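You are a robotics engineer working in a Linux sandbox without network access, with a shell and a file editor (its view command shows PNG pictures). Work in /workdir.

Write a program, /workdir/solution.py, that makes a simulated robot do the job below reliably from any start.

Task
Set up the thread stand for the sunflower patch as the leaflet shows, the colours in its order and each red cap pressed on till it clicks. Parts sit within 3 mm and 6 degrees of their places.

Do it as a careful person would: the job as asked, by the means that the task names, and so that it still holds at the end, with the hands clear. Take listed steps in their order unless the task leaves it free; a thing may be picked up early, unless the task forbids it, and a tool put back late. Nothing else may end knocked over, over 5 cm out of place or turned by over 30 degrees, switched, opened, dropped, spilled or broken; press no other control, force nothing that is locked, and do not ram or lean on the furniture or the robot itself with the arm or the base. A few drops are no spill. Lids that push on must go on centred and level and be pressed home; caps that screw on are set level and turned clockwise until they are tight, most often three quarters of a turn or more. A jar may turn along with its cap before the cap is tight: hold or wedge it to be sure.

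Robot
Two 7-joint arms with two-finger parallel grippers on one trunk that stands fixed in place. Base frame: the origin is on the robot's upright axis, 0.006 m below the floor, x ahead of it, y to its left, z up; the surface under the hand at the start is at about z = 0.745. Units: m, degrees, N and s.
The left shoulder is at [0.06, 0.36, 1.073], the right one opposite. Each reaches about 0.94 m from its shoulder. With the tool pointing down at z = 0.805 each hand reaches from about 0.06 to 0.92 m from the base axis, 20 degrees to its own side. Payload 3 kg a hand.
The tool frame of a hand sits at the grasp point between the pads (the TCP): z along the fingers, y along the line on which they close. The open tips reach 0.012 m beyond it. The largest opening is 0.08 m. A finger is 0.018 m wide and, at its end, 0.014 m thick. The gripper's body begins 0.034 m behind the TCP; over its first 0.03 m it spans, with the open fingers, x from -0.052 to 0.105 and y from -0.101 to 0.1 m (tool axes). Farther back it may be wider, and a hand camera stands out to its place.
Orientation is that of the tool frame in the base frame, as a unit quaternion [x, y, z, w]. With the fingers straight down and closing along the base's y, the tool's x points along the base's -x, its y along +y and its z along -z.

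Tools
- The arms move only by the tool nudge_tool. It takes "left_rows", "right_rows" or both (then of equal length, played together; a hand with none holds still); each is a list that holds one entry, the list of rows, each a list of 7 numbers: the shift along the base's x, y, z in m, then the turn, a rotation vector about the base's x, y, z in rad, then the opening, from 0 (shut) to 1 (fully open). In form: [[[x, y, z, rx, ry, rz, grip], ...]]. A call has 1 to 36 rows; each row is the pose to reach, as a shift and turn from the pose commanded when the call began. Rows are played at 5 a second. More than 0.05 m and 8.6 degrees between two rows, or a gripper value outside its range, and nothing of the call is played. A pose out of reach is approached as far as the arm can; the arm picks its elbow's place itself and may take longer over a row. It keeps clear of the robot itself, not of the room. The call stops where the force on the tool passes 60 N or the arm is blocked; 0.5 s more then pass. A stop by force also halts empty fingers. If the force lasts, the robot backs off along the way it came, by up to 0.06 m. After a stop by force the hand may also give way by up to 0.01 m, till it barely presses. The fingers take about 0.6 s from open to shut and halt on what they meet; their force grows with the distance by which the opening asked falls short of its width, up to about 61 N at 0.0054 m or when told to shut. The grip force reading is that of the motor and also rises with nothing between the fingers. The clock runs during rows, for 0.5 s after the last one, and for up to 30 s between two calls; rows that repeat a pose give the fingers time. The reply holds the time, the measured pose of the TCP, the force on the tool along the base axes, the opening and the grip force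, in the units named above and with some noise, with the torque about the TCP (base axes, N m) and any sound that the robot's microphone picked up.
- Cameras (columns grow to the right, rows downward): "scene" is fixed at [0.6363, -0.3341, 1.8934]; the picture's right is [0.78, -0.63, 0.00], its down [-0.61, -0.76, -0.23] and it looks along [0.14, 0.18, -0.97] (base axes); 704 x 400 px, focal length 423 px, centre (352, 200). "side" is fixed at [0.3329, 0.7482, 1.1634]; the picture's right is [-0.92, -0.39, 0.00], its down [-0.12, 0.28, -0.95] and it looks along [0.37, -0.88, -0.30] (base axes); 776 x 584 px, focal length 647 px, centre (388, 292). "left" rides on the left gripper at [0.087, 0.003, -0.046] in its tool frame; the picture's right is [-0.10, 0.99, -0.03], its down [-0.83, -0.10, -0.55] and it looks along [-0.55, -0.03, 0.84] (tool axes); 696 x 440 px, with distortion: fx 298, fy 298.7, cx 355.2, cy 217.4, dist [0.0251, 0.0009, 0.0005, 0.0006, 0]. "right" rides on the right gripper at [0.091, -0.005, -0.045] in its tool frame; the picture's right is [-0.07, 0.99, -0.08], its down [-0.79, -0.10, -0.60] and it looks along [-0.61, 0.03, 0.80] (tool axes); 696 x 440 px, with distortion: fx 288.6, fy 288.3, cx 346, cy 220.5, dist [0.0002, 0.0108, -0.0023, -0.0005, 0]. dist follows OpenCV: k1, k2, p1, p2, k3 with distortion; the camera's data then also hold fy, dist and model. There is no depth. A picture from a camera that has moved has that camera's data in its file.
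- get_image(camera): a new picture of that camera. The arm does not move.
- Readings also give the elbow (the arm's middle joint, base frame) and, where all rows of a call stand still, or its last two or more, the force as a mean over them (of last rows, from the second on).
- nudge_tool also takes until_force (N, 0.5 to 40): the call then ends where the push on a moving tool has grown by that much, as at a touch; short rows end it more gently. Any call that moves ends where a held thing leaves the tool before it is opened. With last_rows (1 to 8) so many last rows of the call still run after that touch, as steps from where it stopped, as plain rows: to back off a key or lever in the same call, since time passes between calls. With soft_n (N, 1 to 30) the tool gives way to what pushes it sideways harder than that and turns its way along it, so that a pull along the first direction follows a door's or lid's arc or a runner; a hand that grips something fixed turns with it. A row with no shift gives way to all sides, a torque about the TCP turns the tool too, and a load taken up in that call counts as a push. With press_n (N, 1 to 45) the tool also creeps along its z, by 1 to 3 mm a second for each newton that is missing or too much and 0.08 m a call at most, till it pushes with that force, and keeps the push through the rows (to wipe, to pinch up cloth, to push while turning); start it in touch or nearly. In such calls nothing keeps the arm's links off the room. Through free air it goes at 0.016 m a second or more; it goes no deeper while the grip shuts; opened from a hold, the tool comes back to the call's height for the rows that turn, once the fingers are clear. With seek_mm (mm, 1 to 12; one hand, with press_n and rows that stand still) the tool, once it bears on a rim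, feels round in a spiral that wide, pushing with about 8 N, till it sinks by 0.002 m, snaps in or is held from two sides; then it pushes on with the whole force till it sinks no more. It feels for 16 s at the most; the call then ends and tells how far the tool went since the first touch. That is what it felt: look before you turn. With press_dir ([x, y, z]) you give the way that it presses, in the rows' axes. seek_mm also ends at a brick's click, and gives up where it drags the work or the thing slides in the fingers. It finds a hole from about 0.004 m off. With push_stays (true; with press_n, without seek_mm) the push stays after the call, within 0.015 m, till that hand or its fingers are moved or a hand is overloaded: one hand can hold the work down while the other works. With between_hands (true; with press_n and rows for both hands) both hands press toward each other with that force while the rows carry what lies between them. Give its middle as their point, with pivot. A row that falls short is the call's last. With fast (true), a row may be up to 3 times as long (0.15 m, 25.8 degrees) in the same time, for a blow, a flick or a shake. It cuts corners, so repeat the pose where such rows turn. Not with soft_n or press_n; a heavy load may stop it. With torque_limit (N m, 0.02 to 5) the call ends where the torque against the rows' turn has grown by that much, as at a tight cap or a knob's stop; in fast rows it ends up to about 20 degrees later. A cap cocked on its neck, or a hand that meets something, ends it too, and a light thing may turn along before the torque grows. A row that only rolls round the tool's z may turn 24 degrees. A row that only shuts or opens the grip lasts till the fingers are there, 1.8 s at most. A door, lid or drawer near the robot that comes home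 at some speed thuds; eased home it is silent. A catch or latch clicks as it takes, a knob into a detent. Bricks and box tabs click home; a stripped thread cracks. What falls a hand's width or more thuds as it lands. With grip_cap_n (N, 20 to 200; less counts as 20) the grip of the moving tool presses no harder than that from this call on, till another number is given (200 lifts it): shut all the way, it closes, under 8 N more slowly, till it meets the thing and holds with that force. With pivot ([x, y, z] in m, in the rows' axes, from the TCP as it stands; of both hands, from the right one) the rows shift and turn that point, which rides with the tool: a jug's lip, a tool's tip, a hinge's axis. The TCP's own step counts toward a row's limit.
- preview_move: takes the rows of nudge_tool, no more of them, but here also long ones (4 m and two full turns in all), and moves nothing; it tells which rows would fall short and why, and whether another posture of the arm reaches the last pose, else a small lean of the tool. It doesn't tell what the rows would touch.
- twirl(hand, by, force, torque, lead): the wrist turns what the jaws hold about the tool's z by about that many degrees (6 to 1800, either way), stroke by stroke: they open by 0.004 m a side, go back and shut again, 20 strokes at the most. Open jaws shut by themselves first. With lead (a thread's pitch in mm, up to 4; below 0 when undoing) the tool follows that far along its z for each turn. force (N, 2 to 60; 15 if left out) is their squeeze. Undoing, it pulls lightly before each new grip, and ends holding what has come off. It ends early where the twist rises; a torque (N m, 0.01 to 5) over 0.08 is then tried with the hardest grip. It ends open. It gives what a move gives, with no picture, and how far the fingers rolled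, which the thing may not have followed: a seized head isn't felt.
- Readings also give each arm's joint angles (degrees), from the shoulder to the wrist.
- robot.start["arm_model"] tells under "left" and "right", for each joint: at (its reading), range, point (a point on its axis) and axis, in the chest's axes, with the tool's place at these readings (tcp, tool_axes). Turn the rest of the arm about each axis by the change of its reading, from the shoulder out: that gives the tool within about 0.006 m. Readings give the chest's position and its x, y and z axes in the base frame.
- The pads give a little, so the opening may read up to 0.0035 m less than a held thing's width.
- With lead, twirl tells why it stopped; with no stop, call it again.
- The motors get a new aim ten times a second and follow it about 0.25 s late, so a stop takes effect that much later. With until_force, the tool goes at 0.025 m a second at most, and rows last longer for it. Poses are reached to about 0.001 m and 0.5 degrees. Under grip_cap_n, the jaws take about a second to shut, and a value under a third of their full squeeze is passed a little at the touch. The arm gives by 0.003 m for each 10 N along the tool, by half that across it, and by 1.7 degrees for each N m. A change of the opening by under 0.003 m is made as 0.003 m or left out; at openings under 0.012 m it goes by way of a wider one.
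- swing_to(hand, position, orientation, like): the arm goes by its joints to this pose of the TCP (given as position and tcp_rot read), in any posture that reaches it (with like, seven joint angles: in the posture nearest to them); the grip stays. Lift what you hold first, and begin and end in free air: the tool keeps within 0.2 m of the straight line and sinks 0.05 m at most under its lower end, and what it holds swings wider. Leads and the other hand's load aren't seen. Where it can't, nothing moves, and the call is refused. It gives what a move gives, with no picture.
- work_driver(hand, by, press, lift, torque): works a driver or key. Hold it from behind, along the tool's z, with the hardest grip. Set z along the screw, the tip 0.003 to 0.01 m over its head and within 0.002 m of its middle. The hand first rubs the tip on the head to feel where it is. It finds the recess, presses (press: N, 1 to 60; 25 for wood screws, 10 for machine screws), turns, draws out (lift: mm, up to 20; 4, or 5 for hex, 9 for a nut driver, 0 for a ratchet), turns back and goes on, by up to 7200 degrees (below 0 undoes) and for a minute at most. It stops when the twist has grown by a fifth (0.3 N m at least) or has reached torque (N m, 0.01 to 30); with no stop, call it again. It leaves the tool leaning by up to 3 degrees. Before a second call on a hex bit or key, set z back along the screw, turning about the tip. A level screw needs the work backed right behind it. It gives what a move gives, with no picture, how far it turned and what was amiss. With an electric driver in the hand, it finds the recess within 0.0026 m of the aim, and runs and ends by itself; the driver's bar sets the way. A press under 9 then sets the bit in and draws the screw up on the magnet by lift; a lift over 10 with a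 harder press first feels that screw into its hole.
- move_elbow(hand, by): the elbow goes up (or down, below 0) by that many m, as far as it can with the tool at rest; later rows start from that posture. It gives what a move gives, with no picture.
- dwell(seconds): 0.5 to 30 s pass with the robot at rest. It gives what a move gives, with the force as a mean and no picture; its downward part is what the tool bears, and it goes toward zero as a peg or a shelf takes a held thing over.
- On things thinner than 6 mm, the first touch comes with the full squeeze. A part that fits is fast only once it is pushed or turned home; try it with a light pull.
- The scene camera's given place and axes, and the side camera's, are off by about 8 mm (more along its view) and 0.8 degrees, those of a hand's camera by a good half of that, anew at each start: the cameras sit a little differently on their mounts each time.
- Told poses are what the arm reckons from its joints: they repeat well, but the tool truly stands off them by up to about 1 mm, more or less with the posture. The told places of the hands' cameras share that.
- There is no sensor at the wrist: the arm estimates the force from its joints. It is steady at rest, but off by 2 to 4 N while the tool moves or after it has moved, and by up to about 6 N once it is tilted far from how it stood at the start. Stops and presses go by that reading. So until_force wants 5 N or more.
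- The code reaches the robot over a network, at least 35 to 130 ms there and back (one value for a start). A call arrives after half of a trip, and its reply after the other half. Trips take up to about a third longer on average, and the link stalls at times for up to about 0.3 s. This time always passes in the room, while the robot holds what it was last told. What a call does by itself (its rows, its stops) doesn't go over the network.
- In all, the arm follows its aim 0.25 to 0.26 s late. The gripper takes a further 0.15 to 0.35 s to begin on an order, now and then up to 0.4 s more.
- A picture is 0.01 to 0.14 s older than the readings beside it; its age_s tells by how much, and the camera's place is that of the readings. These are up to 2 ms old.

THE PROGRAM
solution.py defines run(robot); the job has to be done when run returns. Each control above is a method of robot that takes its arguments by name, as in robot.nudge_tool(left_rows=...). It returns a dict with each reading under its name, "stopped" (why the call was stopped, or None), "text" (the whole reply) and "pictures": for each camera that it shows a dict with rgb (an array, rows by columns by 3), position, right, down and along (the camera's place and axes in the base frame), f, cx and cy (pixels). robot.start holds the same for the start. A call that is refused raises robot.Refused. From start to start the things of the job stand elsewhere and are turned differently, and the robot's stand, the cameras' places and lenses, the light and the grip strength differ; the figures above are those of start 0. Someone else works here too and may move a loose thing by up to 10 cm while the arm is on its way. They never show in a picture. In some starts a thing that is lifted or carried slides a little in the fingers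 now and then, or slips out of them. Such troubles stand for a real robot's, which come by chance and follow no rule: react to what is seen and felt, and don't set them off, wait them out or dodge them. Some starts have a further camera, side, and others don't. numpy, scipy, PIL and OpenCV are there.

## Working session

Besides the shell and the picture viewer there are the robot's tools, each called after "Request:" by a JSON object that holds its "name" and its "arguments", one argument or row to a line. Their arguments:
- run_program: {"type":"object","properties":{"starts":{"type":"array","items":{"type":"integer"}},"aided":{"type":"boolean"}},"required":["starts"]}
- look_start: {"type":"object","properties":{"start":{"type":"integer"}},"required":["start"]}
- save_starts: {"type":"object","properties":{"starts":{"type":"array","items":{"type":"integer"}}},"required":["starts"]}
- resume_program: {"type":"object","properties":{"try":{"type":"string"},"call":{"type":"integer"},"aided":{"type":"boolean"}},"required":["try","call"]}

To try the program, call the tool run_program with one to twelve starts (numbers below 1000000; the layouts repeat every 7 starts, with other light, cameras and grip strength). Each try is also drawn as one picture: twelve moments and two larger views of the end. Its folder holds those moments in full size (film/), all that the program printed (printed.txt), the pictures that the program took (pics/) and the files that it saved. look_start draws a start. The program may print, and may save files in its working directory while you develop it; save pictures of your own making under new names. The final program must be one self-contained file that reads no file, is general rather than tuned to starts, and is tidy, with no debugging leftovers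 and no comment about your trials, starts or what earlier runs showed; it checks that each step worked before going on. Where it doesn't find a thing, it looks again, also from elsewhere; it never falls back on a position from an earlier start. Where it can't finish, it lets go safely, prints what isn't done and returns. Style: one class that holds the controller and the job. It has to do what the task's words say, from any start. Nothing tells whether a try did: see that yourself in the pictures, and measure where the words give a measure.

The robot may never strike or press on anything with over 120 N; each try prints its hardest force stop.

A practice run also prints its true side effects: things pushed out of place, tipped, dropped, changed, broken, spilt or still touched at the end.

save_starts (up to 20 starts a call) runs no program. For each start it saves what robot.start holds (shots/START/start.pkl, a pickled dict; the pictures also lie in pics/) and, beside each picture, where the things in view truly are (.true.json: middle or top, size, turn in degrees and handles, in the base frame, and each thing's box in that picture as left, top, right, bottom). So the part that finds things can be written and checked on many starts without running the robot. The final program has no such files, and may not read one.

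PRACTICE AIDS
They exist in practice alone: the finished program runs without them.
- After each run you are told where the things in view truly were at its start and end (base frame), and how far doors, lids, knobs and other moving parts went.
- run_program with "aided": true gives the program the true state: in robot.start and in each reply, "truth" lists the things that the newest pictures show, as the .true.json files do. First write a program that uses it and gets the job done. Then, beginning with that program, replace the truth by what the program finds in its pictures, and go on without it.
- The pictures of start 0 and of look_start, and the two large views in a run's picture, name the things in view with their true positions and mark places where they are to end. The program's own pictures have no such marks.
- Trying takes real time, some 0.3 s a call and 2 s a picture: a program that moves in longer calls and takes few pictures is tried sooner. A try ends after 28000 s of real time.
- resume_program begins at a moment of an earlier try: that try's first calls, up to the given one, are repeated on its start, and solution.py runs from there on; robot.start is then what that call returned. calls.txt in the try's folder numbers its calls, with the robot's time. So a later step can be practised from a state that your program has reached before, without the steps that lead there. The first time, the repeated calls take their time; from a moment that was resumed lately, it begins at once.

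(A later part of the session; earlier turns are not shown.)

```bash
cd /workdir && cat src/10_head.py src/40_arm.py
```

```text
"""Sets up the thread stand as its leaflet shows: seats, reels, caps, masts, guide bar.

Parts are measured by fitting their outlines in the pictures of the hand cameras, whose mounts are
calibrated first. The hands lean, with the camera on the upper side, so that they reach farther and
see the held part and its place together from above. Lengths are in m, angles in degrees.
"""
import itertools
import re
from contextlib import suppress
from types import SimpleNamespace

import cv2
import numpy as np
from scipy.optimize import linear_sum_assignment
from scipy.spatial import KDTree
from scipy.spatial.transform import Rotation

MM = 0.001
UP = np.array([0.0, 0.0, 1.0])
SIDE = {"left": 1, "right": -1}
FULL_OPENING = 0.08
PICK_GAP, RELEASE_GAP = 5 * MM, 3 * MM
HOVER = 0.06
PARKED_JOINTS = [-10, -26, 0, 150, -10, 48, -125]
TABLE_MIDDLE = np.array([0.66, 0, 0])  # where both arms reach best

# Proportions of the kit in mm. Its true size is measured and scales them all.
KIT = SimpleNamespace(
    plate_x=129.8, plate_y=55.8, plate_h=18.0, plate_round=3.2,
    pitch=60.0, spindle_y=-22.0, spindle_r=3.9, spindle_h=101.0, tip_r=2.5, tip_h=2.5,
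    socket_x=92.0, socket_y=36.0, socket_r=11.0, socket_h=40.0, socket_bore=6.2,
    seat_r=22.0, seat_h=11.0, seat_round=1.7, seat_bore=5.2,
    reel_r=19.85, reel_h=62.0, flange_h=3.0, thread_r=17.1, reel_bore=4.5,
    cap_r=13.7, cap_h=13.0, cap_round=2.0, cap_bore=4.2,
    mast_r=5.8, mast_h=156.0, pin_r=4.0, pin_h=16.0, pin_tip=5.0,
    bar_x=110.0, bar_y=9.0, bar_h=13.0, bar_bore=4.1, eye_r=1.7, eye_pitch=40.0,
    block_x=59.8, block_y=29.3, block_h=28.0, block_hole=30.0, block_floor=8.0,
    leaflet_w=435.0, leaflet_h=311.0, leaflet_slope=60.0)

# What marks the inside of an outline, as weights of red, green and blue; ANY takes any contrast.
LIGHT, DARK, RED, WOOD, ANY = range(5)
TONES = np.array([[0.33, 0.34, 0.33], [-0.33, -0.34, -0.33], [1, -0.7, -0.3], [1, 0, -1], [0, 0, 0]])
CHANCE_SUPPORT = 0.3  # so much of an outline finds edges where there is no such thing
CHANCE_GLEAM = 0.17  # and so much of a rod seems to gleam

# Thread colours: hue, and chroma as a share of white.
THREADS = {"blue": (-138, 0.15), "green": (118, 0.10), "yellow": (42, 0.33), "brown": (22, 0.10),
           "pink": (-20, 0.19), "purple": (-86, 0.11)}
# The leftmost reel's place in the leaflet's drawings (shares of width and height), and the step to the next.
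DRAWN_REELS = {"step 3": (0.554, 0.680), "finished": (0.553, 0.202)}
DRAWN_STEP = np.array([0.0433, -0.0085])


# ---------------------------------------------------------------- arm geometry
# A pose is x, y, z of the TCP, then heading (where the camera stands and the fingers lean to),
# pitch (the fingers' lean from the vertical) and roll (about the heading).

FINGERS_DOWN = np.diag([1.0, -1.0, -1.0])
FINGERTIP_EDGE = np.array([-9, 0, 12]) * MM
WRIST = 0.207
HAND_BODY = [box(24, 102, -60, -34), box(32, 102, -104, -60), box(16, 28, -100, -42, x=-36),
             box(19, 22, -76, -32, x=92), box(30, 8, -104, -62, x=56), box(62, 62, -270, -104)]


def attitude(poses):
    poses = np.asarray(poses, float)
    angles = np.stack([poses[..., 3], poses[..., 5], -poses[..., 4]], -1)
    return Rotation.from_euler("ZXY", angles, degrees=True).as_matrix() @ FINGERS_DOWN


def pose_of(p, R, near_heading=0):
    heading = near_heading + wrap(bearing(R[..., 1]) + 90 - near_heading)
    pitch, roll = np.degrees([np.arctan2(R[..., 2, 0], -R[..., 2, 2]), np.arcsin(np.clip(-R[..., 2, 1], -1, 1))])
    return np.concatenate([p, np.stack([heading, pitch, roll], -1)], -1)


def shifted(poses, by):
    by = np.asarray(by, float)
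    return poses + np.concatenate([by, 0 * by], -1)


def backed(poses, distance):
    """Poses drawn back along the fingers."""
    return shifted(poses, -distance * attitude(poses)[..., 2])


def moved_with(pose, before, after):
    """A pose that keeps its place against a thing that has moved."""
    change = after.R @ before.R.T
    return pose_of(after.p + change @ (pose[:3] - before.p), change @ attitude(pose), pose[3])


def make_arm(start, hand):
    model, chest = start["arm_model"][hand], np.array(start["chest position"])
    p, R = np.array(start[hand + "_position"]), Rotation.from_quat(start[hand + "_tcp_rot"]).as_matrix()
    camera = make_shot(start["pictures"][hand])
    limits = np.radians(np.array(model["range"]) + [5, -5])
    limits[3, 0] = np.radians(34)  # the elbow stays a little bent
    return SimpleNamespace(
        hand=hand, side=SIDE[hand], at=np.radians(model["at"]), limits=limits, axes=unit(np.array(model["axis"])),
        points=model["point"] + chest, tcp=model["tcp"] + chest,
        tool=Rotation.from_matrix(np.transpose(model["tool_axes"])).as_matrix(),
        camera=camera, camera_p=(camera.eye - p) @ R, camera_R=R.T @ camera.axes,
        aim=pose_of(p, R, 180 * SIDE[hand]), free_moves=4, opening=FULL_OPENING, held=None)


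def forward(arm, joints):
    """TCPs, tool axes, and the joints' points and axes for a batch of joint angles."""
    R, t = np.tile(np.eye(3), (len(joints), 1, 1)), np.zeros((len(joints), 3))
    points, axes = [], []
    for point, axis, angle in zip(arm.points, arm.axes, (joints - arm.at).T[..., None, None]):
        points.append(R @ point + t)
        axes.append(R @ axis)
        cross = np.cross(np.eye(3), axis)
        R = R @ (np.eye(3) + np.sin(angle) * cross + (1 - np.cos(angle)) * (cross @ cross))
        t = points[-1] - R @ point
    return R @ arm.tcp + t, R @ arm.tool, np.stack(points, 1), np.stack(axes, 1)


def wound(arm, poses):
    """The poses with their headings counted the way round that the wrist can turn."""
    poses = np.array(poses, float)
    middle = bearing(poses[..., :3] - arm.points[0]) + 130 * arm.side
    poses[..., 3] = middle + wrap(poses[..., 3] - middle)
    return poses


def strain(arm, poses):
    """How near each pose takes the arm to its limits, from 0 to about 1; infinite if out of reach."""
    result = np.full(len(poses), np.inf)
    near = np.linalg.norm(poses[:, :3] - WRIST * attitude(poses)[:, :, 2] - arm.points[0], axis=1) < 0.81
    if not near.any():
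        return result
    p, R = poses[near, :3], attitude(poses[near])
    outward = bearing(p - arm.points[0])
    low, high = arm.limits.T
    joints = np.tile(np.radians([0, 35, 0, 100, 0, 40, 0]), (len(p), 1))
    joints[:, 0] = np.radians(-arm.side * outward)
    twist = arm.side * (poses[near, 3] - outward) - 180
    joints[:, 6] = np.clip(np.radians(twist), low[6], high[6])
    for _ in range(50):
        tcp, tool, points, axes = forward(arm, joints)
        miss = np.hstack([p - tcp, 0.15 * np.cross(tool, R, axis=1).sum(2)])
        jacobian = np.concatenate([np.cross(axes, tcp[:, None] - points), 0.3 * axes], 2)
        for _ in range(2):
            damped = jacobian.transpose(0, 2, 1) @ jacobian + 1e-4 * np.eye(6)
            step = (jacobian @ np.linalg.solve(damped, miss[..., None]))[..., 0]
            jacobian = jacobian * ~((joints <= low) & (step < 0) | (joints >= high) & (step > 0))[..., None]
        joints = np.clip(joints + step / np.maximum(1, abs(step).max(1) / 0.2)[:, None], low, high)
    room = np.minimum(np.degrees(np.minimum(joints - low, high - joints).min(1)), twist + 215)
    reached = (np.linalg.norm(miss, axis=1) < 0.5 * MM) & ((tool * R).sum((1, 2)) > 2.9)
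    result[near] = np.where(reached, np.maximum(1 - room / 25, 0) ** 2, np.inf)
    return result


def hand_at(p, R, opening):
    """A hand as a thing in the room."""
    return SimpleNamespace(kind="hand", shape=finger_shape(opening) + HAND_BODY, p=p, R=R, size=1.0)


def hand_room(frames, opening, obstacles, load=(), tight=False):
    """For each place and axes of the tool, how far hand and load stay from the obstacle points (0.05 at most).

    The fingers are known best and count 4 mm more room than they have; in a tight spot, so does the rest.
    """
    fingers = finger_shape(opening)
    solids = fingers + HAND_BODY + list(load)
    mid, half = (np.array([getattr(s, name) for s in solids])[:, None] for name in ("mid", "half"))
    credit = 4 * MM * (tight | (np.arange(len(solids)) < len(fingers)))[:, None]
    low, high = (mid - half).min(0) - 0.05, (mid + half).max(0) + 0.05
    result = []
    for p, R in frames:
        local = (obstacles - p) @ R
        local = local[((local > low) & (local < high)).all(1)]
        result.append((np.linalg.norm(np.maximum(abs(local - mid) - half, 0), axis=2) + credit).min(initial=0.05))
    return np.array(result)


def clearance(arm, poses, opening, obstacles, table, load=(), tight=False):
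    """Like hand_room, but the forearm counts too, and the table, which only fingers and load may come near."""
    frames = list(zip(poses[:, :3], attitude(poses)))
    result = hand_room(frames, opening, obstacles, load, tight)
    for i, (p, R) in enumerate(frames):
        back = unit(flat(arm.points[0] - p))
        wrist = p - WRIST * R[:, 2] + 0.088 * unit(back - (back @ R[:, 2]) * R[:, 2])
        tall = obstacles[obstacles[:, 2] > wrist[2] - 0.11] - wrist
        forearm = unit(unit(flat(arm.points[0] - wrist)) + 0.3 * UP)
        beside = tall - np.clip(tall @ forearm, 0, 0.35)[:, None] * forearm
        beside = np.hypot(np.maximum(span(beside, 0) - 0.07, 0), beside[:, 2]) - 0.06
        lowest = min(wrist[2] - 0.06, *(p[2] + s.mid @ R[2] - s.half @ abs(R[2]) for s in HAND_BODY))
        result[i] = min(result[i], beside.min(initial=0.05), lowest - table)
    return result


def crowding(room):
    """The cost of having only so much room."""
    return np.where(room > 4.5 * MM, (6 * MM / np.maximum(room, MM)) ** 2, np.inf)


def fingertip_drop(pitch):
    """How far the fingers' lowest edge lies under the TCP."""
    return abs(attitude([0, 0, 0, 0, pitch, 0])[2]) @ abs(FINGERTIP_EDGE)


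def line(a, b, stride):
    """Poses from a (left out) to b, at most a stride and 8 degrees apart."""
    count = int(np.ceil(max(1, np.linalg.norm(b[:3] - a[:3]) / stride, abs(b[3:] - a[3:]).sum() / 8)))
    return list(np.linspace(a, b, count + 1)[1:])


def arc(arm, a, b, stride, bulge):
    """Like a line, but it is the wrist that goes straight, or bulges toward the shoulder."""
    def wrist(poses):
        return -WRIST * flat(attitude(poses)[..., 2])

    for count in itertools.count(len(line(a, b, stride))):
        t = np.linspace(0, 1, count + 1)[:, None]
        poses = a + t * (b - a)
        poses = shifted(poses, (1 - t) * wrist(a) + t * wrist(b) - wrist(poses)
                        + bulge * np.sin(np.pi * t) * unit(flat(arm.points[0] - poses[:, :3])))
        if np.linalg.norm(np.diff(poses[:, :3], axis=0), axis=1).max() <= stride + 1e-6:
            return list(poses[1:])


# ---------------------------------------------------------------- holding things

def hold_of(thing, p, R):
    """How a thing sits in the frame of a tool, and its width between the fingers."""
    across = abs(R[:, 1] @ thing.R)
    if thing.kind != "bar":
        across[:2] = np.linalg.norm(across[:2]), 0
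    return SimpleNamespace(thing=thing, p=(thing.p - p) @ R, R=R.T @ thing.R,
                           width=2 * across @ PARTS[thing.kind] * MM * thing.size)


def reseated(hold, seen, p, R):
    """A hold with its thing where it was seen while the tool was at that place."""
    return altered(hold_of(seen, p, R), thing=hold.thing, width=hold.width)


def carried(hold, p, R):
    """The held thing as it stands in the room when the tool is at that place."""
    return altered(hold.thing, p=p + R @ hold.p, R=R @ hold.R)


def pad_axes(thing, tool):
    """The ways that a held thing can slide: across itself, into the pads, along itself."""
    across = unit(np.cross(tool[:, 1], thing.R[:, 2] + 0.01 * tool[:, 2]))
    return np.stack([across, tool[:, 1], np.cross(across, tool[:, 1])], 1)


def fit_held(shots, thing):
    """A held thing fitted to pictures, the first of which is that of the hand that holds it."""
    freedom = 2, 0.5, 2 * (thing.kind != "mast"), 0.3, 2, 0.3, 0
    return fit(shots, thing, [], freedom, (4, 3, 2), shots[0].p, pad_axes(thing, shots[0].R))


def hold_at(thing, point, pitch):
    """The hold with the TCP at a point in a thing's own frame, and the hand so pitched while the thing is upright."""
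    upright = altered(thing, p=np.zeros(3), R=np.eye(3))
    return altered(hold_of(upright, np.array(point), attitude([0, 0, 0, 0, pitch, 0])), thing=thing)


def holds(thing):
    """The ways to hold a thing, each with its cost, the best first. The fingers close level."""
    offsets, pitches = [0], (50, 42, 35, 28, 20, 10, 0)
    if thing.kind == "bar":
        offsets, pitches = (0, -25, 25, -50, 50), (30, 20, 10, 0, -10)
    heights = {"reel": KIT.reel_h - np.array([18, 4]), "mast": [KIT.mast_h - 28]}.get(thing.kind, [0])
    options = []
    for offset, pitch, (rank, height) in itertools.product(offsets, pitches, enumerate(heights)):
        height = max(height * MM * thing.size, fingertip_drop(pitch) + 2 * MM)
        options.append((hold_at(thing, [offset * MM, 0, height], pitch), abs(pitch - 30) / 40 + abs(offset) / 60 + rank))
    return sorted(options, key=lambda option: option[1])


def fallen_grips(thing, table):
    """The ways for level fingers to take a part as it has fallen. A rod taken askew swings into line."""
    along = thing.R[:, 0 if thing.kind == "bar" else 2]
    level = abs(along[2]) < 0.01
    rod_like = thing.kind in RODS
    turns = range(0, 360, 20 if abs(along[2]) > 0.99 else 90 if level and not rod_like else 180)
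    skews = (0, -20, 20, -40, 40) if level and rod_like else (0,)
    offsets = {"mast": (0, -30, 30, -55, 55), "bar": (0, -40, 40, -70, 70), "reel": (0, -13, 13, -29, 29)}.get(thing.kind, (0,))
    for angle, skew, offset, pitch in itertools.product(turns, skews, offsets, (-10, 0, 15, 30, 42, 50)):
        point = middle(thing) + offset * MM * thing.size * along
        lined_up = altered(thing, p=point + yawed(skew) @ (thing.p - point), R=yawed(skew) @ thing.R)
        for bite in {min(depth, point[2] - table - 1 * MM) for depth in (11 * MM, 4.5 * MM)}:
            pose = np.array([*point + (fingertip_drop(pitch) - bite) * UP, bearing(along) + angle + skew, pitch, 0])
            hold = altered(hold_of(lined_up, pose[:3], attitude(pose)), thing=thing)
            swath = (hold.width + 0.03 * abs(np.sin(np.radians(skew)))) / np.cos(np.radians(skew))
            if offset == 0 or angle % 180 == 0:
                yield SimpleNamespace(pose=pose, hold=hold, opening=swath + 2 * PICK_GAP, swung=lined_up if skew else None,
                                      cost=abs(pitch - 15) / 60 + abs(skew) / 15 + abs(offset) / 100 - 50 * bite)


def can_roll(part):
    return part.kind != "bar" and 60 < lean(part) < 120


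def drag_poses(part):
    """Poses that have the shut fingertips on top of a part: their edge, or their middle if it can roll."""
    def poses_at(spots, pitches, tip):
        poses = np.array([(*point, heading, pitch, 0) for point in spots for heading in range(0, 360, 15) for pitch in pitches])
        return shifted(poses, -attitude(poses) @ tip)

    if can_roll(part):
        radius, _, half = PARTS[part.kind]
        return poses_at([spot(part, z=share * half) for share in (0.2, 0.6, 1, 1.6)], range(0, 36, 7),
                        (FINGERTIP_EDGE + radius * MM * part.size) * UP)
    points = surface(part)
    top = points[points[:, 2] > points[:, 2].max() - MM]
    rim = np.unique([top[np.argmax(top @ yawed(angle)[:, 0])] for angle in range(0, 360, 30)], axis=0)
    return poses_at(rim + 4 * MM * unit(top.mean(0) - rim), range(0, 60, 11), FINGERTIP_EDGE)


def drag_ways(part, others):
    """The level ways along which a part can slide to more room or into reach, the best first."""
    inner, obstacles = core(part), surface(*others)
    low, tall = (KDTree(flat(obstacles[obstacles[:, 2] > inner[:, 2].min() + height])) for height in (2 * MM, 0.035))

    def merit(way):
        points = inner + way
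        room = np.minimum(low.query(flat(points))[0], 0.04) + 0.5 * np.minimum(tall.query(flat(points))[0], 0.13)
        return (room - 0.3 * np.maximum(span(points, TABLE_MIDDLE), 0.1)).mean() - 0.03 * span(way, 0)

    def free(way):  # it finds its own way round what it only grazes
        return not inside(inner + way, others, 0).any()

    headings = bearing(part.R[:, 2]) + np.arange(0, 360, 180 if can_roll(part) else 15)
    lengths = np.arange(0.01, 0.21 if part.kind in RODS else 0.11, 0.01)
    ways = [way for heading in headings for way in itertools.takewhile(free, np.outer(lengths, yawed(heading)[:, 0]))]
    return sorted(ways, key=merit, reverse=True)


def second_holds(first):
    """The holds by which the other hand can take a held part: cost, hold, and its place in the first tool's frame."""
    origin, axes = np.zeros(3), np.eye(3)
    thing = carried(first, origin, axes)
    first_hand = surface(hand_at(origin, axes, first.width))
    first_hand = first_hand[np.linalg.norm(first_hand, axis=1) < 0.2]
    options = []
    for (hold, cost), way_up in itertools.product(holds(first.thing), [thing, flipped(thing)][:1 + (thing.kind in REVERSIBLE)]):
        tools = [way_up.R @ yawed(spin) @ hold.R.T for spin in range(0, 360, 180 if thing.kind == "bar" else 15)]
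        frames = [(way_up.p - R @ hold.p, R) for R in tools if R[2, 2] < 0.3]
        costs = cost + crowding(np.minimum(*(hand_room(frames, hold.width + gap, first_hand) for gap in (0, 2 * PICK_GAP))))
        options += [SimpleNamespace(cost=c, hold=hold, p=p, R=R) for c, (p, R) in zip(costs, frames) if c < np.inf]
    return sorted(options, key=lambda option: option.cost)


def hand_poses(arm, hold, p, R):
    """All poses in which a hold has its thing at that place; turning it about its axis changes nothing."""
    spins = np.radians(np.arange(0, 360, 180 if hold.thing.kind == "bar" else 10))
    tool = R @ turn(spins[:, None] * UP) @ hold.R.T
    return wound(arm, pose_of(p - tool @ hold.p, tool))


def nearest_pose(hold, p, R, pose):
    """The pose that has the held thing at that place with the least turn from a given pose."""
    change = R.T @ attitude(pose) @ hold.R
    spin = np.degrees(np.arctan2(change[1, 0] - change[0, 1], change[0, 0] + change[1, 1]))
    tool = R @ yawed(180 * round(spin / 180) if hold.thing.kind == "bar" else spin) @ hold.R.T
    return pose_of(p - tool @ hold.p, tool, pose[3])


def sag(thing):
    """How far a thing may slide down in the fingers and still be held."""
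    return min(0.8 * PARTS[thing.kind][2] * MM, 0.03)


def load_boxes(hold):
    """Boxes in the tool frame that cover a held thing, also if it should sag."""
    if hold is None:
        return []
    points = surface(carried(hold, np.zeros(3), np.eye(3)))
    points = np.vstack([points, points - sag(hold.thing) * hold.R[:, 2]])
    points = points[np.argsort(points @ hold.R[:, 0 if hold.thing.kind == "bar" else 2])]
    return [SimpleNamespace(mid=(part.min(0) + part.max(0)) / 2, half=np.ptp(part, axis=0) / 2)
            for part in np.array_split(points, 8)]
```

```bash
cd /workdir && cat src/60_handle.py
```

```text
    # ------------------------------------------------------------ taking and putting

    def rise(self, arm, by):
        self.glide(arm, shifted(arm.aim, by * UP), 0.012)

    def still_holding(self, arm):
        """Tells whether the thing is in the fingers; if it has slipped out, it is searched for."""
        if arm.held and self.width(arm) < 0.4 * arm.held.width:
            thing = arm.held.thing
            self.note("LOST", thing.kind, self.measured(arm))
            thing.p = flat(self.in_hand(arm).p) + self.table * UP
            arm.held, arm.opening = None, FULL_OPENING
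            self.rise(arm, 0.05)
            self.find_again(thing)
        elif arm.held and arm.held.thing.kind == "mast" and self.width(arm) < 0.8 * arm.held.width:
            axis, pin = arm.held.R[:, 2], (KIT.mast_h + 2) * MM * self.size  # it hangs by its pin
            arm.held = altered(arm.held, p=arm.held.p - axis * (arm.held.p @ axis + pin), width=self.width(arm))
        return arm.held is not None

    def grip(self, arm, hold, poses):
        """Feels along the poses to a thing and closes the fingers; tells whether they hold it."""
        opening = arm.opening
        self.play(arm, poses, until_force=9)
        if np.linalg.norm((self.measured(arm) - poses[-1])[:3]) < 3.5 * MM:
            self.set_fingers(arm, 0, grip_cap_n=200 if hold.thing.kind in RODS else 40)
            now = self.measured(arm)
            self.note("gripped", hold.thing.kind, self.width(arm) / MM, hold.width / MM, (now - poses[-1])[:3] / MM)
            if 0.7 < self.width(arm) / hold.width < 1.15:
                arm.held = reseated(hold, carried(hold, poses[-1][:3], attitude(poses[-1])), now[:3], attitude(now))
                arm.held.p[1] = hold.p[1]
                return True
            self.set_fingers(arm, opening)
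        return False

    def take(self, plan):
        """Takes a thing up; tells whether it is in the hand."""
        arm, thing = plan.arm, plan.hold.thing
        arm.opening, before = plan.opening, altered(thing)
        self.travel(arm, shifted(plan.pose, HOVER * UP))
        if not self.all_in_place(self.look(arm), thing.place.carrier if thing.place else thing):
            return False
        pose = moved_with(plan.pose, before, thing)
        above = shifted(pose, (HOVER - 0.01) * UP)
        if not self.grip(arm, plan.hold, line(arm.aim, above, 5 * MM) + line(above, pose, 5 * MM)):
            self.rise(arm, HOVER)
            self.find_again(thing)
            return False
        way_out = (thing.place.depth + 0.02) * thing.R[:, 2] if thing.place else 0.02 * UP
        thing.place = None
        self.glide(arm, shifted(arm.aim, way_out), 6 * MM)
        return self.still_holding(arm)

    def let_go(self, arm):
        self.set_fingers(arm, max(arm.held.width, self.width(arm)) + 2 * RELEASE_GAP)
        arm.held = None

    def hand_over(self, giver, place):
        """Passes the held thing to the other hand, which takes it by its top; tells whether that worked."""
        taker = self.partner(giver)
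        for _ in range(4):
            meeting = self.still_holding(giver) and self.plan_meeting(giver, place)
            if not meeting:
                break
            self.note("meeting", meeting.cost, meeting.giving, meeting.taking)
            taker.opening = meeting.hold.width + 2 * PICK_GAP
            if not (self.travel(giver, meeting.giving) and self.travel(taker, backed(meeting.taking, 2 * HOVER))):
                continue
            self.search_hold(giver, [self.look(giver), self.look(taker)])
            pose = moved_with(meeting.taking, meeting.thing, self.in_hand(giver))
            if np.linalg.norm((pose - meeting.taking)[:3]) > 4 * MM or abs(pose - meeting.taking)[3:].max() > 5:
                continue
            self.glide(taker, backed(pose, 0.045))
            if self.grip(taker, meeting.hold, line(taker.aim, pose, 4 * MM)):
                self.let_go(giver)
                self.glide(giver, backed(giver.aim, 2 * HOVER), 0.012)
                return True
            self.glide(taker, backed(taker.aim, 2 * HOVER), 0.012)
        return False

    def view_over(self, arm, place, pose):
        """The pose for looking at a place, above the one that has the held thing in it. The bar is kept out of the view."""
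        view = shifted(pose, (place.depth + sag(arm.held.thing) + 0.02) * UP)
        if arm.held.thing.kind != "bar" or not place.depth:
            return view
        stand = assembly(self.stand, self.riders(self.stand))
        for back in np.arange(0.08, 0.21, 0.02):
            pose = shifted(view, 0.04 * yawed(view[3])[:, 0] - back * self.stand.R[:, 1] + 0.01 * UP)
            p, R = pose[:3], attitude(pose)
            camera = altered(arm.camera, eye=p + R @ arm.camera_p, axes=R @ arm.camera_R)
            if visible_outline(camera, stand, [carried(arm.held, p, R)]).share > 0.3:
                break
        return pose

    def aim_at(self, arm, place, in_doubt):
        """Brings the held thing over its place and measures both in one picture. Gives the way in, or None."""
        for _ in range(4):
            way = self.place_pose(arm, arm.held, place) if self.still_holding(arm) else None
            if way is None or way.pose is None:
                break
            self.travel(arm, self.view_over(arm, place, way.pose))
            if not self.still_holding(arm):
                break
            shot, carrier = self.look(arm), place.carrier
            if place.depth:
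                carrier = self.measure(shot, place.carrier)
                self.note("measure", carrier.kind, (carrier.p - place.carrier.p) / MM, carrier.support, carrier.share)
                if not carrier.there:
                    self.find_again(place.carrier)
                    continue
                self.update(place.carrier, carrier)
            self.measure_hold(arm, shot, in_doubt)
            pose = nearest_pose(arm.held, spot(carrier, *place.at), carrier.R @ way.tilt, way.pose)
            if np.linalg.norm(pose[:3] - way.pose[:3]) < 4 * MM and abs(pose - way.pose)[3:].max() < 3:
                return altered(way, pose=pose)
        return None

    def lower(self, arm, place, way, seek):
        """Lowers the held thing into its place, or onto the table; tells whether it got there.

        Where it bears on the rim, it feels for the way in, up to 'seek' mm round.
        """
        def at(height):
            return shifted(way.pose, height * UP)

        def height():
            return self.measured(arm)[2] - way.pose[2]

        above, entered = at(place.depth + 4 * MM), at(max(place.depth - 7 * MM, 0))
        end, enough = at(-4 * MM), 0.01
        if place.depth:
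            end, enough = at(way.early or -MM), max(way.early + 4.5 * MM, place.depth - SAFELY_IN[arm.held.thing.kind] * MM)
        self.glide(arm, at(max(height() - 2 * MM, place.depth + 0.01)), 0.015)
        if self.still_holding(arm):
            self.play(arm, line(arm.aim, above, 4 * MM) + line(above, entered, 1.5 * MM) + line(entered, end, 3.5 * MM),
                      until_force=9)
        touch = height()
        self.note("down", (height() - way.early) / MM, "of", place.depth / MM, "early", way.early / MM, (self.measured(arm) - way.pose)[:2] / MM)
        if self.still_holding(arm) and place.depth and enough < touch < place.depth + sag(arm.held.thing) + 3 * MM:
            self.play(arm, [arm.aim] * 5, press_n=10, seek_mm=seek, press_dir=[0, 0, -1])
            self.note("sought", height() / MM, (self.measured(arm) - way.pose)[:2] / MM)
            sunk = max(touch - place.depth, 0)  # by so much at least it has slid down in the fingers
            enough += sunk
            arm.held = altered(arm.held, p=arm.held.p - sunk * arm.held.R[:, 2] * (arm.held.thing.kind == "mast"))
            if way.early and height() < way.early:
                self.rise(arm, way.early - height())
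        return self.still_holding(arm) and height() < enough

    def sits_home(self, shots, thing):
        """Whether the pictures show a thing where it is believed to be; None if they don't show the place."""
        seen = fit(shots, thing, self.others(thing), (1, 1, 5, 1, 1, 0, 0))
        self.note("placed", thing.kind, (seen.p - thing.p) / MM, lean(seen), seen.support, seen.share)
        return None if seen.share < 0.2 else bool(seen.support > 0.45 and np.linalg.norm(seen.p - thing.p) < 6 * MM)

    def put(self, arm, place):
        """Puts the held thing in a place; tells whether the hand is empty.

        Every other try aims at the rim, whose touch tells how low the thing hangs.
        """
        thing = arm.held.thing
        for misses, aside in enumerate((0, 2.5, 0, -2.5, 0)):
            way = self.aim_at(arm, place, misses > 0)
            if way is None:
                break
            way.pose = shifted(way.pose, aside * MM * attitude(way.pose)[:, 1])
            clicks = self.clicks
            if self.lower(arm, place, way, 4 + misses):
                self.let_go(arm)
                self.rise(arm, 0.05)
                thing.p, thing.R = spot(place.carrier, *place.at), place.carrier.R
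                thing.place, thing.clicked = place if place.depth else None, self.clicks > clicks
                if self.sits_home([self.look(arm)], thing) is False:
                    self.find_again(thing)
            if arm.held is None:
                break
            self.rise(arm, max(way.pose[2] + place.depth - arm.aim[2], 0) + 0.02)
        return arm.held is None

    def lay_down(self, arm):
        """Lowers the held thing, as near level as it hangs, onto a free spot of the table and lets go."""
        thing = levelled(self.in_hand(arm))
        foot = flat(middle(thing)) + surface(thing)[:, 2].min() * UP
        level = nearest_pose(arm.held, thing.p, thing.R, arm.aim)
        poses = shifted(level, self.table_spots() - foot)
        poses = poses[np.maximum(strain(arm, poses), strain(arm, shifted(poses, HOVER * UP))) < np.inf]
        room = clearance(arm, poses, FULL_OPENING, self.obstacles(arm), self.table - 0.05, load_boxes(arm.held))
        pose = poses[np.argmin(span(poses[:, :3], TABLE_MIDDLE) - 20 * room)] if len(poses) else arm.aim
        self.travel(arm, shifted(pose, 0.04 * UP))
        self.glide(arm, shifted(arm.aim, (self.table - surface(self.in_hand(arm))[:, 2].min() - 0.03) * UP), 4 * MM, until_force=8)
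        arm.held.thing.p, arm.held.thing.R = self.in_hand(arm).p, self.in_hand(arm).R
        self.note("laid down", thing.kind, arm.aim)
        self.let_go(arm)
        self.rise(arm, HOVER)

    def deliver(self, arm, place):
        """Gets the held thing to a place, else to a stopover, through the other hand if need be, else onto the table."""
        thing = arm.held.thing
        for may_pass in (True, False):
            if self.put(arm, place) or any(self.put(arm, stop) for stop in self.stopovers(thing)):
                return
            if may_pass and self.hand_over(arm, place):
                arm = self.partner(arm)
            elif arm.held:
                self.lay_down(arm)
                return self.find_again(thing)
            else:
                return

    def drag(self, part):
        """Presses on a part with the shut fingertips and draws it into the open; tells whether that could be tried."""
        plan = self.plan_drag(part)
        if plan is None:
            return False
        arm, arm.opening = plan.arm, 0
        self.note("drag", part.kind, arm.hand, plan.pose, plan.way)
        if self.travel(arm, shifted(plan.pose, 0.02 * UP)):
            if not self.glide(arm, shifted(plan.pose, -8 * MM * UP), 3 * MM, until_force=6):
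                self.glide(arm, shifted(arm.aim, plan.way), 3 * MM, press_n=8, press_dir=[0, 0, -1])
        self.rise(arm, HOVER)
        self.find_again(part)
        return True

    def press_cap(self, cap):
        """Presses on a cap with the shut fingertips, ever harder, till it clicks."""
        options = []
        for arm, pitch in itertools.product(self.arms, (10, 20, 28, 35)):
            edge = attitude([0, 0, 0, 0, pitch, 0]) @ FINGERTIP_EDGE
            hold = hold_at(cap, KIT.cap_h * MM * cap.size * UP - edge, pitch)
            cost, pose, _ = self.best_pose(arm, hold, cap.p, cap.R, 0, HOVER)
            options.append((cost + (arm is not self.working) + abs(pitch - arm.aim[4]) / 100, arm, pose))
        _, arm, pose = min(options, key=lambda option: option[0])
        if pose is None or not self.travel(arm, shifted(pose, 0.025 * UP)):
            return
        clicks = self.clicks
        self.set_fingers(arm, 0)
        if not self.glide(arm, shifted(pose, -8 * MM * UP), 3 * MM, until_force=6):
            for force in (13, 20, 26, 32, 38, 45):
                if self.clicks == clicks:
                    self.play(arm, [arm.aim] * 6, press_n=force, press_dir=[0, 0, -1])
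            for _ in range(4):  # press_n ends at 45 N, and the force may read some newtons too high
                if self.clicks == clicks and self.readings[arm.hand + "_contact_force"][2] < 52:
                    self.play(arm, [shifted(arm.aim, -1.5 * MM * UP)] * 3)
                    arm.aim = self.measured(arm)
            self.play(arm, [arm.aim] * 7, press_n=5, press_dir=[0, 0, -1])
        cap.clicked = self.clicks > clicks
        self.note("pressed", cap.clicked, (self.measured(arm) - pose)[:3] / MM)
        self.rise(arm, 0.05)
```

```bash
cd /workdir && cat src/50_job.py src/55_plan.py
```

```text
class ThreadStandJob:
    """The controller of both arms, and the job that they do."""

    def __init__(self, robot):
        self.robot = robot
        self.readings = dict(robot.start)
        self.arms = [make_arm(robot.start, hand) for hand in SIDE]
        self.mount_errors = {hand: np.zeros(6) for hand in SIDE}
        self.calibrated = False
        self.table, self.size = 0.745, 1.0
        self.things = []
        self.stand, self.block = None, None
        self.working = None
        self.work_area = None
        self.order = []
        self.clicks = 0

    def note(self, *words):
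        pass

    # ------------------------------------------------------------ moving

    def measured(self, arm):
        R = Rotation.from_quat(self.readings[arm.hand + "_tcp_rot"]).as_matrix()
        return pose_of(self.readings[arm.hand + "_position"], R, arm.aim[3])

    def width(self, arm):
        return self.readings[arm.hand + "_gripper_width"]

    def rows(self, arm, poses):
        poses = np.array(poses)
        turns = Rotation.from_matrix(attitude(poses) @ attitude(arm.aim).T).as_rotvec()
        grip = np.full((len(poses), 1), np.clip(arm.opening / FULL_OPENING, 0, 1))
        return {arm.hand + "_rows": [np.hstack([poses[:, :3] - arm.aim[:3], turns, grip]).tolist()]}

    def play(self, arm, poses, **options):
        """Plays poses as rows; tells whether the hand got to the last one."""
        for first in range(0, len(poses), 36):
            batch = poses[first:first + 36]
            reply = self.robot.nudge_tool(**self.rows(arm, batch), **options)
            self.readings.update(reply)
            self.clicks += bool(re.search(r"heard:.*(snap|click)", reply["text"]))
            if "left the tool" in reply["text"]:
                self.readings.update(self.robot.dwell(seconds=2))  # the fingers shut, the thing comes to rest
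            arm.aim = min(batch[::-1], key=lambda pose: np.linalg.norm(pose[:3] - self.measured(arm)[:3])
                          + abs(wrap(pose[3] - self.measured(arm)[3])) * MM)
            miss = self.measured(arm) - batch[-1]
            if reply["stopped"] or "press_n" in options or np.linalg.norm(miss[:3]) > 2.5 * MM:
                arm.aim, arm.free_moves = self.measured(arm), 0
                if reply["stopped"] or "out of reach" in reply["text"]:
                    return False
            else:
                # The hand settles a little off its aim, anew each time: the mean miss tells the true aim.
                arm.free_moves += 1
                arm.aim = batch[-1] + miss / min(arm.free_moves, 6)
        return True

    def glide(self, arm, pose, stride=0.02, **options):
        return self.play(arm, line(arm.aim, pose, stride), **options)

    def set_fingers(self, arm, opening, **options):
        arm.opening = opening
        self.play(arm, [arm.aim] * 2, **options)

    def others(self, *left_out):
        """The things that stand in the room, but for the given ones."""
        held = [arm.held.thing for arm in self.arms if arm.held]
        return [t for t in self.things if not any(t is other for other in (*left_out, *held))]

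    def partner(self, arm):
        return next(other for other in self.arms if other is not arm)

    def in_hand(self, arm):
        """The held thing as it stands in the room."""
        now = self.measured(arm)
        return carried(arm.held, now[:3], attitude(now))

    def loads(self):
        return [self.in_hand(arm) for arm in self.arms if arm.held]

    def busy_hand(self, arm):
        """A hand that holds something stays where it is: a list with that hand, or else an empty one."""
        now = self.measured(arm)
        return [hand_at(now[:3], attitude(now), self.width(arm))] if arm.held else []

    def obstacles(self, arm):
        other = self.partner(arm)
        return surface(*self.others(), *self.busy_hand(other), *([self.in_hand(other)] if other.held else []))

    def route(self, arm, start, goal, stride):
        """Poses that go up, across and down, within reach and just high enough to clear everything."""
        obstacles, load = self.obstacles(arm), load_boxes(arm.held)
        for z in min(start[2], goal[2]) + np.arange(0, 0.36, 0.012):
            a, b = (shifted(pose, max(z - pose[2], 0) * UP) for pose in (start, goal))
            for bulge in (0, 0.04, 0.08, 0.14, 0):
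                across = np.array([a] + arc(arm, a, b, 0.02, bulge))
                if np.isfinite(strain(arm, across[2:-2:2])).all():
                    break
            if clearance(arm, across, arm.opening, obstacles, self.table, load).min() > 0.018:
                break
        legs = [line(start, a, stride), arc(arm, a, b, stride, bulge), line(b, goal, stride / 2)]
        return [pose for leg in legs for pose in leg + leg[-1:] * (len(leg) > 1)]

    def twist(self, arm):
        """How far the upper arm is rolled. The arm picks its elbow's place itself, and that drifts."""
        return abs(self.readings[arm.hand + "_joint angles"][2])

    def change_posture(self, arm, control, **arguments):
        with suppress(self.robot.Refused):
            self.readings.update(control(hand=arm.hand, **arguments))
            arm.aim, arm.free_moves = self.measured(arm), 0

    def travel(self, arm, goal):
        """Takes a hand through free air, elbow up, once the other one, if it is empty, is out of the way."""
        if not self.partner(arm).held:
            self.park(self.partner(arm))
            self.working = arm
        if self.twist(arm) > 35:
            self.change_posture(arm, self.robot.move_elbow, by=0.3)
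        if self.twist(arm) > 60 and not arm.held:
            self.park(arm)
        return self.play(arm, self.route(arm, arm.aim, goal, 0.025 if arm.held else 0.045))

    def park(self, arm):
        rest = np.array([0.45, 0.48 * arm.side, self.table + 0.3, 60 * arm.side, 10, 0])
        if not self.calibrated:
            rest[3] = arm.aim[3]
        if span(arm.aim[:3], rest[:3]) > 0.02:
            self.play(arm, self.route(arm, arm.aim, rest, 0.045))
        if self.twist(arm) > 40:
            self.change_posture(arm, self.robot.swing_to, position=rest[:3].tolist(), like=PARKED_JOINTS,
                                orientation=Rotation.from_matrix(attitude(rest)).as_quat().tolist())

    # ------------------------------------------------------------ looking

    def look(self, arm):
        shot = make_shot(self.robot.get_image(camera=arm.hand)["pictures"][arm.hand], arm.hand)
        shot.told_eye, shot.told_axes = shot.eye, shot.axes
        shot.R = shot.axes @ arm.camera_R.T
        shot.p = shot.eye - shot.R @ arm.camera_p
        shot.fingers = [SimpleNamespace(kind="fingers", shape=finger_shape(self.width(arm)), p=shot.p, R=shot.R, size=1),
                        *self.busy_hand(self.partner(arm))]
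        if self.calibrated:
            shot.slack = 1.5 * MM
        remount(shot, self.mount_errors[arm.hand])
        return shot

    def view_pose(self, arm, target, distance, heading, pitch):
        """The pose that has the target a little above the middle of the hand's picture."""
        pose = np.array([0, 0, 0, heading, pitch, 0], float)
        pose[:3] = target - attitude(pose) @ (arm.camera_p + arm.camera_R @ unit(np.array([0, -0.12, 1])) * distance)
        return pose

    def look_at(self, target, distance, direction, arms=None, unlike=()):
        """A picture of a point from about that far and along about that direction, or None.

        unlike: pictures whose viewpoints are not to be taken again.
        """
        options = []
        for arm in arms or [arm for arm in self.arms if arm.held] or self.arms:
            views = itertools.product(distance * np.array([1, 1.25, 1.6]), range(0, 360, 20), (-45, -30, -15, 0, 15, 25, 35))
            poses = wound(arm, [self.view_pose(arm, target, *view) for view in views])
            eyes = poses[:, :3] + attitude(poses) @ arm.camera_p
            cost = (strain(arm, poses) + 4 * np.linalg.norm((target - eyes) / distance - unit(direction), axis=1)
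                    + abs(poses[:, 3] - arm.aim[3]) / 200 + span(poses[:, :3], arm.aim[:3])
                    + sum(10 * (np.linalg.norm(unit(target - eyes) - unit(target - shot.eye), axis=1) < 0.35) for shot in unlike))
            obstacles = self.obstacles(arm)
            options += [(c, arm, pose, obstacles) for c, pose in zip(cost, poses) if c < np.inf and pose[2] > self.table + 0.06]
        for _, arm, pose, obstacles in sorted(options, key=lambda option: option[0])[:60]:
            if clearance(arm, pose[None], arm.opening, obstacles, self.table, load_boxes(arm.held))[0] > 0.03:
                self.travel(arm, pose)
                return self.look(arm)
        return None

    def look_around(self, target, distance):
        """Pictures of a point from three sides."""
        shots = []
        for direction in ([0.2, 0, -1], [0.4, 0.55, -1], [0.4, -0.55, -1]):
            shot = self.look_at(target, distance, direction, unlike=shots)
            if shot:
                shots.append(altered(shot, fingers=shot.fingers + self.loads()))
        return shots

    def sweep(self, y):
        """Pictures of each half of the table by its own hand, from three sides."""
        shots = []
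        for arm in self.arms:
            views = [(0.78, 0, 0.45, 175, 5), (0.62, 0.12, 0.38, 95, 25), (0.74, 0, 0.36, 10, 30)]
            for x, outward, distance, heading, pitch in views if abs(arm.aim[3]) > 90 else views[::-1]:
                target = np.array([x, (y + outward) * arm.side, self.table])
                self.travel(arm, self.view_pose(arm, target, distance, heading * arm.side, pitch))
                shots.append(self.look(arm))
        return shots

    def take_stock(self, shots):
        """Lists what stands on the table; tells whether the whole kit is among it."""
        self.things = []
        complete = True
        for kind, count in (("stand", 1), ("block", 1), ("reel", 4), ("seat", 4), ("cap", 4), ("bar", 1)):
            found = detect(shots, kind, self.table, self.size, self.things)
            self.note("stock", kind, [(t.p[:2].round(3), round(t.support, 2)) for t in found])
            self.things += found if kind == "reel" else found[:count]
            complete &= len(found) >= count
        self.stand = next(iter(self.all_of("stand")), None)
        return complete

    def all_of(self, kind):
        return [t for t in self.things if t.kind == kind]

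    def calibrate(self, shots):
        adjust(shots, self.things, self.mount_errors)
        self.table, self.size = self.stand.p[2], self.stand.size
        self.note("calibrated", self.table, self.size, self.mount_errors)

    def level_things(self):
        for thing in self.things:
            thing.p[2] = self.table

    def survey(self):
        """Finds the kit, and calibrates the hand cameras on it."""
        shots = self.sweep(0.18)
        self.table = table_height(shots, self.table)
        self.note("table", self.table)
        self.size = 0.97
        for y in (0.4, 0.05, None):
            complete = self.take_stock(shots)
            if self.stand:
                self.level_things()
                self.calibrate(shots)
                complete = self.take_stock(shots)
            if complete or y is None:
                break
            shots += self.sweep(y)
        if not complete:
            raise RuntimeError("parts of the kit were not found")
        self.calibrated = True
        self.block = block = self.all_of("block")[0]
        loose = list(self.things)
        self.things += [make("mast", spot(block, x, 0, KIT.block_floor), size=self.size)
                        for x in (-KIT.block_hole, KIT.block_hole)]
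        for arm in self.arms[::-1]:
            for sideways in (0.45, -0.15):
                shots.append(self.look_at(self.stand.p + 0.02 * UP, 0.24, [0.2, -sideways * arm.side, -1], [arm]))
        shots = [shot for shot in shots if shot]
        masts, self.things = self.all_of("mast"), loose
        self.level_things()
        self.calibrate(shots)
        self.work_area = cv2.convexHull(np.float32([t.p[:2] for t in self.things]))
        for mast, place in zip(masts, places_on(block, "mast")):
            self.things.append(altered(mast, p=spot(block, *place.at), size=self.size, place=place))
        return shots

    def name_reels(self, shots):
        reels = self.all_of("reel")
        gaps = []
        for reel in reels:
            shares = thread_shares(shots, reel, self.others(reel))
            if shares is None:
                shot = self.look_at(reel.p, 0.25, [0.7, 0, -1])
                shares = thread_shares([shot] if shot else [], reel, self.others(reel))
            gaps.append(colour_gaps(np.ones(3) if shares is None else shares))
            self.note("reel", reel.p, shares, gaps[-1].round(2))
        for i, j in zip(*linear_sum_assignment(gaps)):
            reels[i].colour = list(THREADS)[j]

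    def read_leaflet(self, shots):
        """The colours for spindles 1 to 4, once two close pictures agree on them."""
        fixed = [make_shot(picture) for name, picture in self.robot.start["pictures"].items() if name not in SIDE]
        kit = list(self.things)
        leaflet = find_leaflet(shots + fixed, self.table, kit)
        views, orders = [], []
        for sideways in (0, 0.4, -0.4, 0.8, -0.8, 0.2, -0.2):
            self.things = kit + [leaflet] if leaflet else kit
            target = spot(leaflet, 0, 130) if leaflet else np.array([1.05, sideways / 2, self.table + 0.1])
            shot = self.look_at(target, 0.45, [1, sideways, -0.8], unlike=views)
            seen = shot and find_leaflet([shot], self.table, kit, self.all_of("leaflet"))
            views += [shot] if shot else []
            if seen:
                self.note("leaflet", seen.p, seen.size, seen.order, seen.misfit, seen.evidence)
                if seen.order in orders:
                    return seen.order
                leaflet = seen
                orders.append(seen.order)
        raise RuntimeError("the leaflet could not be read")

    # ------------------------------------------------------------ planning

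    def best_pose(self, arm, hold, p, R, opening, rise, fall=0.0):
        """Cost, pose and early release of the best way to have a held thing at a place.

        rise: the way in and out; fall: how far it may slide home alone.
        """
        poses = hand_poses(arm, hold, p, R)
        costs = strain(arm, np.vstack([poses, shifted(poses, rise * UP)])).reshape(2, -1).max(0)
        costs += abs(poses[:, 3] - bearing(p - arm.points[0]) - 20 * arm.side) / 250
        costs[(abs(poses[:, 4] - 20) > 40) | (abs(poses[:, 5]) > 12)] = np.inf
        obstacles = surface(*self.others(hold.thing))
        obstacles = obstacles[span(obstacles, p) < 0.4]
        best = np.inf, None, 0.0
        for i in np.argsort(costs):
            for early in np.arange(0, fall + 1e-6, 4 * MM):
                if costs[i] + 15 * early >= best[0]:
                    break
                room = clearance(arm, shifted(poses[i:i + 1], early * UP), opening, obstacles, self.table)[0]
                cost = costs[i] + 15 * early + crowding(room)
                if cost < best[0]:
                    best = cost, poses[i], early
        return best

    def pick_pose(self, arm, hold, p, R):
        return self.best_pose(arm, hold, p, R, hold.width + 2 * PICK_GAP, HOVER)

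    def place_pose(self, arm, hold, place):
        """Cost, pose, early release and the thing's tilt. A bar out of reach goes on a little tilted."""
        fall = {"seat": place.depth - 0.02, "reel": 0.012}.get(hold.thing.kind, 0) if place.depth else 0
        away = np.sign(place.carrier.R[0, 1])
        options = []
        for tilt in (0, 2, 4, 6, 9) if hold.thing.kind == "bar" and place.depth else (0,):
            R = turn([np.radians(away * tilt), 0, 0])
            cost, pose, early = self.best_pose(arm, hold, spot(place.carrier, *place.at), place.carrier.R @ R,
                                               hold.width + 2 * RELEASE_GAP, place.depth + 0.03, fall)
            options.append(SimpleNamespace(cost=cost + tilt / 3, pose=pose, early=early, tilt=R))
        return min(options, key=lambda option: option.cost)

    def plan(self, thing, place, standing=None):
        """The arm, hold and pose with which to take an upright thing so as to bring it to a place, or None."""
        standing, best, limit = standing or thing, None, np.inf
        for (hold, cost), arm in itertools.product(holds(thing), self.arms):
            cost += 0.25 * (arm is not self.working)
            if cost < limit:
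                pick_cost, pose, _ = self.pick_pose(arm, hold, standing.p, standing.R)
                cost += pick_cost
            if cost < limit:
                cost += self.place_pose(arm, hold, place).cost
            if cost < limit:
                limit = cost
                best = SimpleNamespace(cost=cost, arm=arm, hold=hold, pose=pose, opening=hold.width + 2 * PICK_GAP, place=place)
        return best

    def occupant(self, place):
        return next((t for t in self.things if t.place and t.place.carrier is place.carrier
                     and t.place.at == place.at), None)

    def table_spots(self):
        """Points spread over that part of the table where the kit stood."""
        return np.array([(x, y, self.table) for x in np.arange(0.5, 0.9, 0.03) for y in np.arange(-0.45, 0.46, 0.03)
                         if cv2.pointPolygonTest(self.work_area, (x, y), False) > 0])

    def stopovers(self, thing):
        """Places where a thing may be set down for a while, the best for both arms first."""
        if thing.kind == "mast":
            return self.free_places("mast")
        obstacles = surface(*self.others(thing))
        options = []
        for p, yaw in itertools.product(self.table_spots(), (90, 60, 120) if thing.kind == "bar" else (0,)):
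            ground = altered(thing, p=p, R=yawed(yaw), kind="table")
            length = np.linspace(-1, 1, 7) * KIT.bar_x if thing.kind == "bar" else [0]
            room = min(span(obstacles, spot(ground, x)).min() for x in length)
            if room > 0.045:
                options.append((span(p, TABLE_MIDDLE) - 2 * min(room, 0.1), ground))
        return [SimpleNamespace(carrier=ground, at=(0, 0, 0), depth=0)
                for _, ground in sorted(options, key=lambda option: option[0])[:24:2]]

    def plan_stopover(self, thing, place):
        """The first leg of a way on which the thing is set down once and taken anew, or None."""
        for stop in self.stopovers(thing):
            there = altered(thing, p=spot(stop.carrier, *stop.at), R=stop.carrier.R)
            first = self.plan(thing, place, there) and self.plan(thing, stop)
            if first:
                return first
        return None

    def plan_rescue(self, thing, place):
        """Like plan, for a thing that has fallen over: the hold may also be one to pass it on or to lay it elsewhere."""
        obstacles = surface(*self.others(thing))
        near = KDTree(obstacles)
        grips = [grip for grip in fallen_grips(thing, self.table)
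                 if not grip.swung or near.query(surface(grip.swung))[0].min() > 8 * MM]
        options = []
        for arm in self.arms:
            poses = wound(arm, [grip.pose for grip in grips])
            costs = np.maximum(strain(arm, poses), strain(arm, shifted(poses, HOVER * UP)))
            for grip, pose, cost in zip(grips, poses, costs):
                if cost < np.inf:
                    room = clearance(arm, pose[None], grip.opening, obstacles, self.table, tight=True)[0]
                    cost += grip.cost + 2 * crowding(room)
                if cost < np.inf:
                    options.append(altered(grip, cost=cost, arm=arm, pose=pose, place=place))
        plans = []
        for plan in sorted(options, key=lambda option: option.cost)[:40]:
            onward = self.place_pose(plan.arm, plan.hold, place).cost
            if onward > 2:
                onward = min([onward, 10] + [2 + second.cost for second in second_holds(plan.hold)[:1]])
            plans.append(altered(plan, cost=plan.cost + onward))
            if sum(plan.cost < 10 for plan in plans) == 10:
                break
        return min(plans, key=lambda plan: plan.cost, default=None)

    def plan_drag(self, part):
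        """The arm, pose and way with which fingertips can draw a part out of a spot where it can't be taken; or None."""
        def effort(arm, poses):
            costs = np.maximum(strain(arm, poses), strain(arm, shifted(poses, HOVER * UP)))
            costs[costs < np.inf] += crowding(clearance(arm, poses[costs < np.inf], 0, obstacles, self.table, tight=True))
            return costs

        obstacles = surface(*self.others(part))
        options = []
        for arm in self.arms:
            poses = wound(arm, drag_poses(part))
            options += [(cost, arm, pose) for cost, pose in zip(effort(arm, poses), poses) if cost < np.inf]
        options.sort(key=lambda option: option[0])
        for way, (_, arm, pose) in itertools.product(drag_ways(part, self.others(part)), options[:12]):
            if effort(arm, np.array(line(pose, shifted(pose, way), 0.015))).max() < np.inf:
                return SimpleNamespace(arm=arm, pose=pose, way=way)
        return None

    def plan_meeting(self, giver, place):
        """The poses in which the hands meet, each from its own side, and the taker's hold; or None."""
        def effort(arm, poses):
            costs = np.full(len(poses), np.inf)
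            inward = (attitude(poses)[:, 1, 2] * arm.side < -0.35) & (abs(poses[:, 5]) < 55) & (abs(poses[:, 4]) < 95)
            costs[inward] = np.maximum(strain(arm, poses[inward]), strain(arm, backed(poses[inward], 2 * HOVER)))
            return 2 * costs + (poses[:, 4:] ** 2).sum(1) / 90 ** 2

        taker, seconds, onward = self.partner(giver), second_holds(giver.held), {}
        for second in seconds:
            if id(second.hold) not in onward:
                onward[id(second.hold)] = min(self.place_pose(taker, second.hold, place).cost, 3)
            second.cost += onward[id(second.hold)]
        obstacles = surface(*self.others())
        for height in (0.2, 0.27, 0.34):
            angles = itertools.product(range(0, 360, 15), range(-75, 76, 15), range(-45, 46, 15))
            giving = wound(giver, [(0.62, 0, self.table + height, *turned) for turned in angles])
            costs = effort(giver, giving)
            giving, costs = giving[costs < 2], costs[costs < 2]
            options = []
            for second in sorted(seconds, key=lambda second: second.cost)[:12]:
                taking = wound(taker, pose_of(giving[:, :3] + attitude(giving) @ second.p, attitude(giving) @ second.R))
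                options += [SimpleNamespace(cost=cost, giving=a, taking=b, hold=second.hold) for cost, a, b
                            in zip(second.cost + costs + effort(taker, taking), giving, taking) if cost < np.inf]
            for meeting in sorted(options, key=lambda option: option.cost)[:30]:
                if all(clearance(arm, pose[None], FULL_OPENING, obstacles, self.table, load_boxes(arm.held))[0] > 0.03
                       for arm, pose in ((giver, meeting.giving), (taker, meeting.taking))):
                    return altered(meeting, thing=carried(giver.held, meeting.giving[:3], attitude(meeting.giving)))
        return None
```

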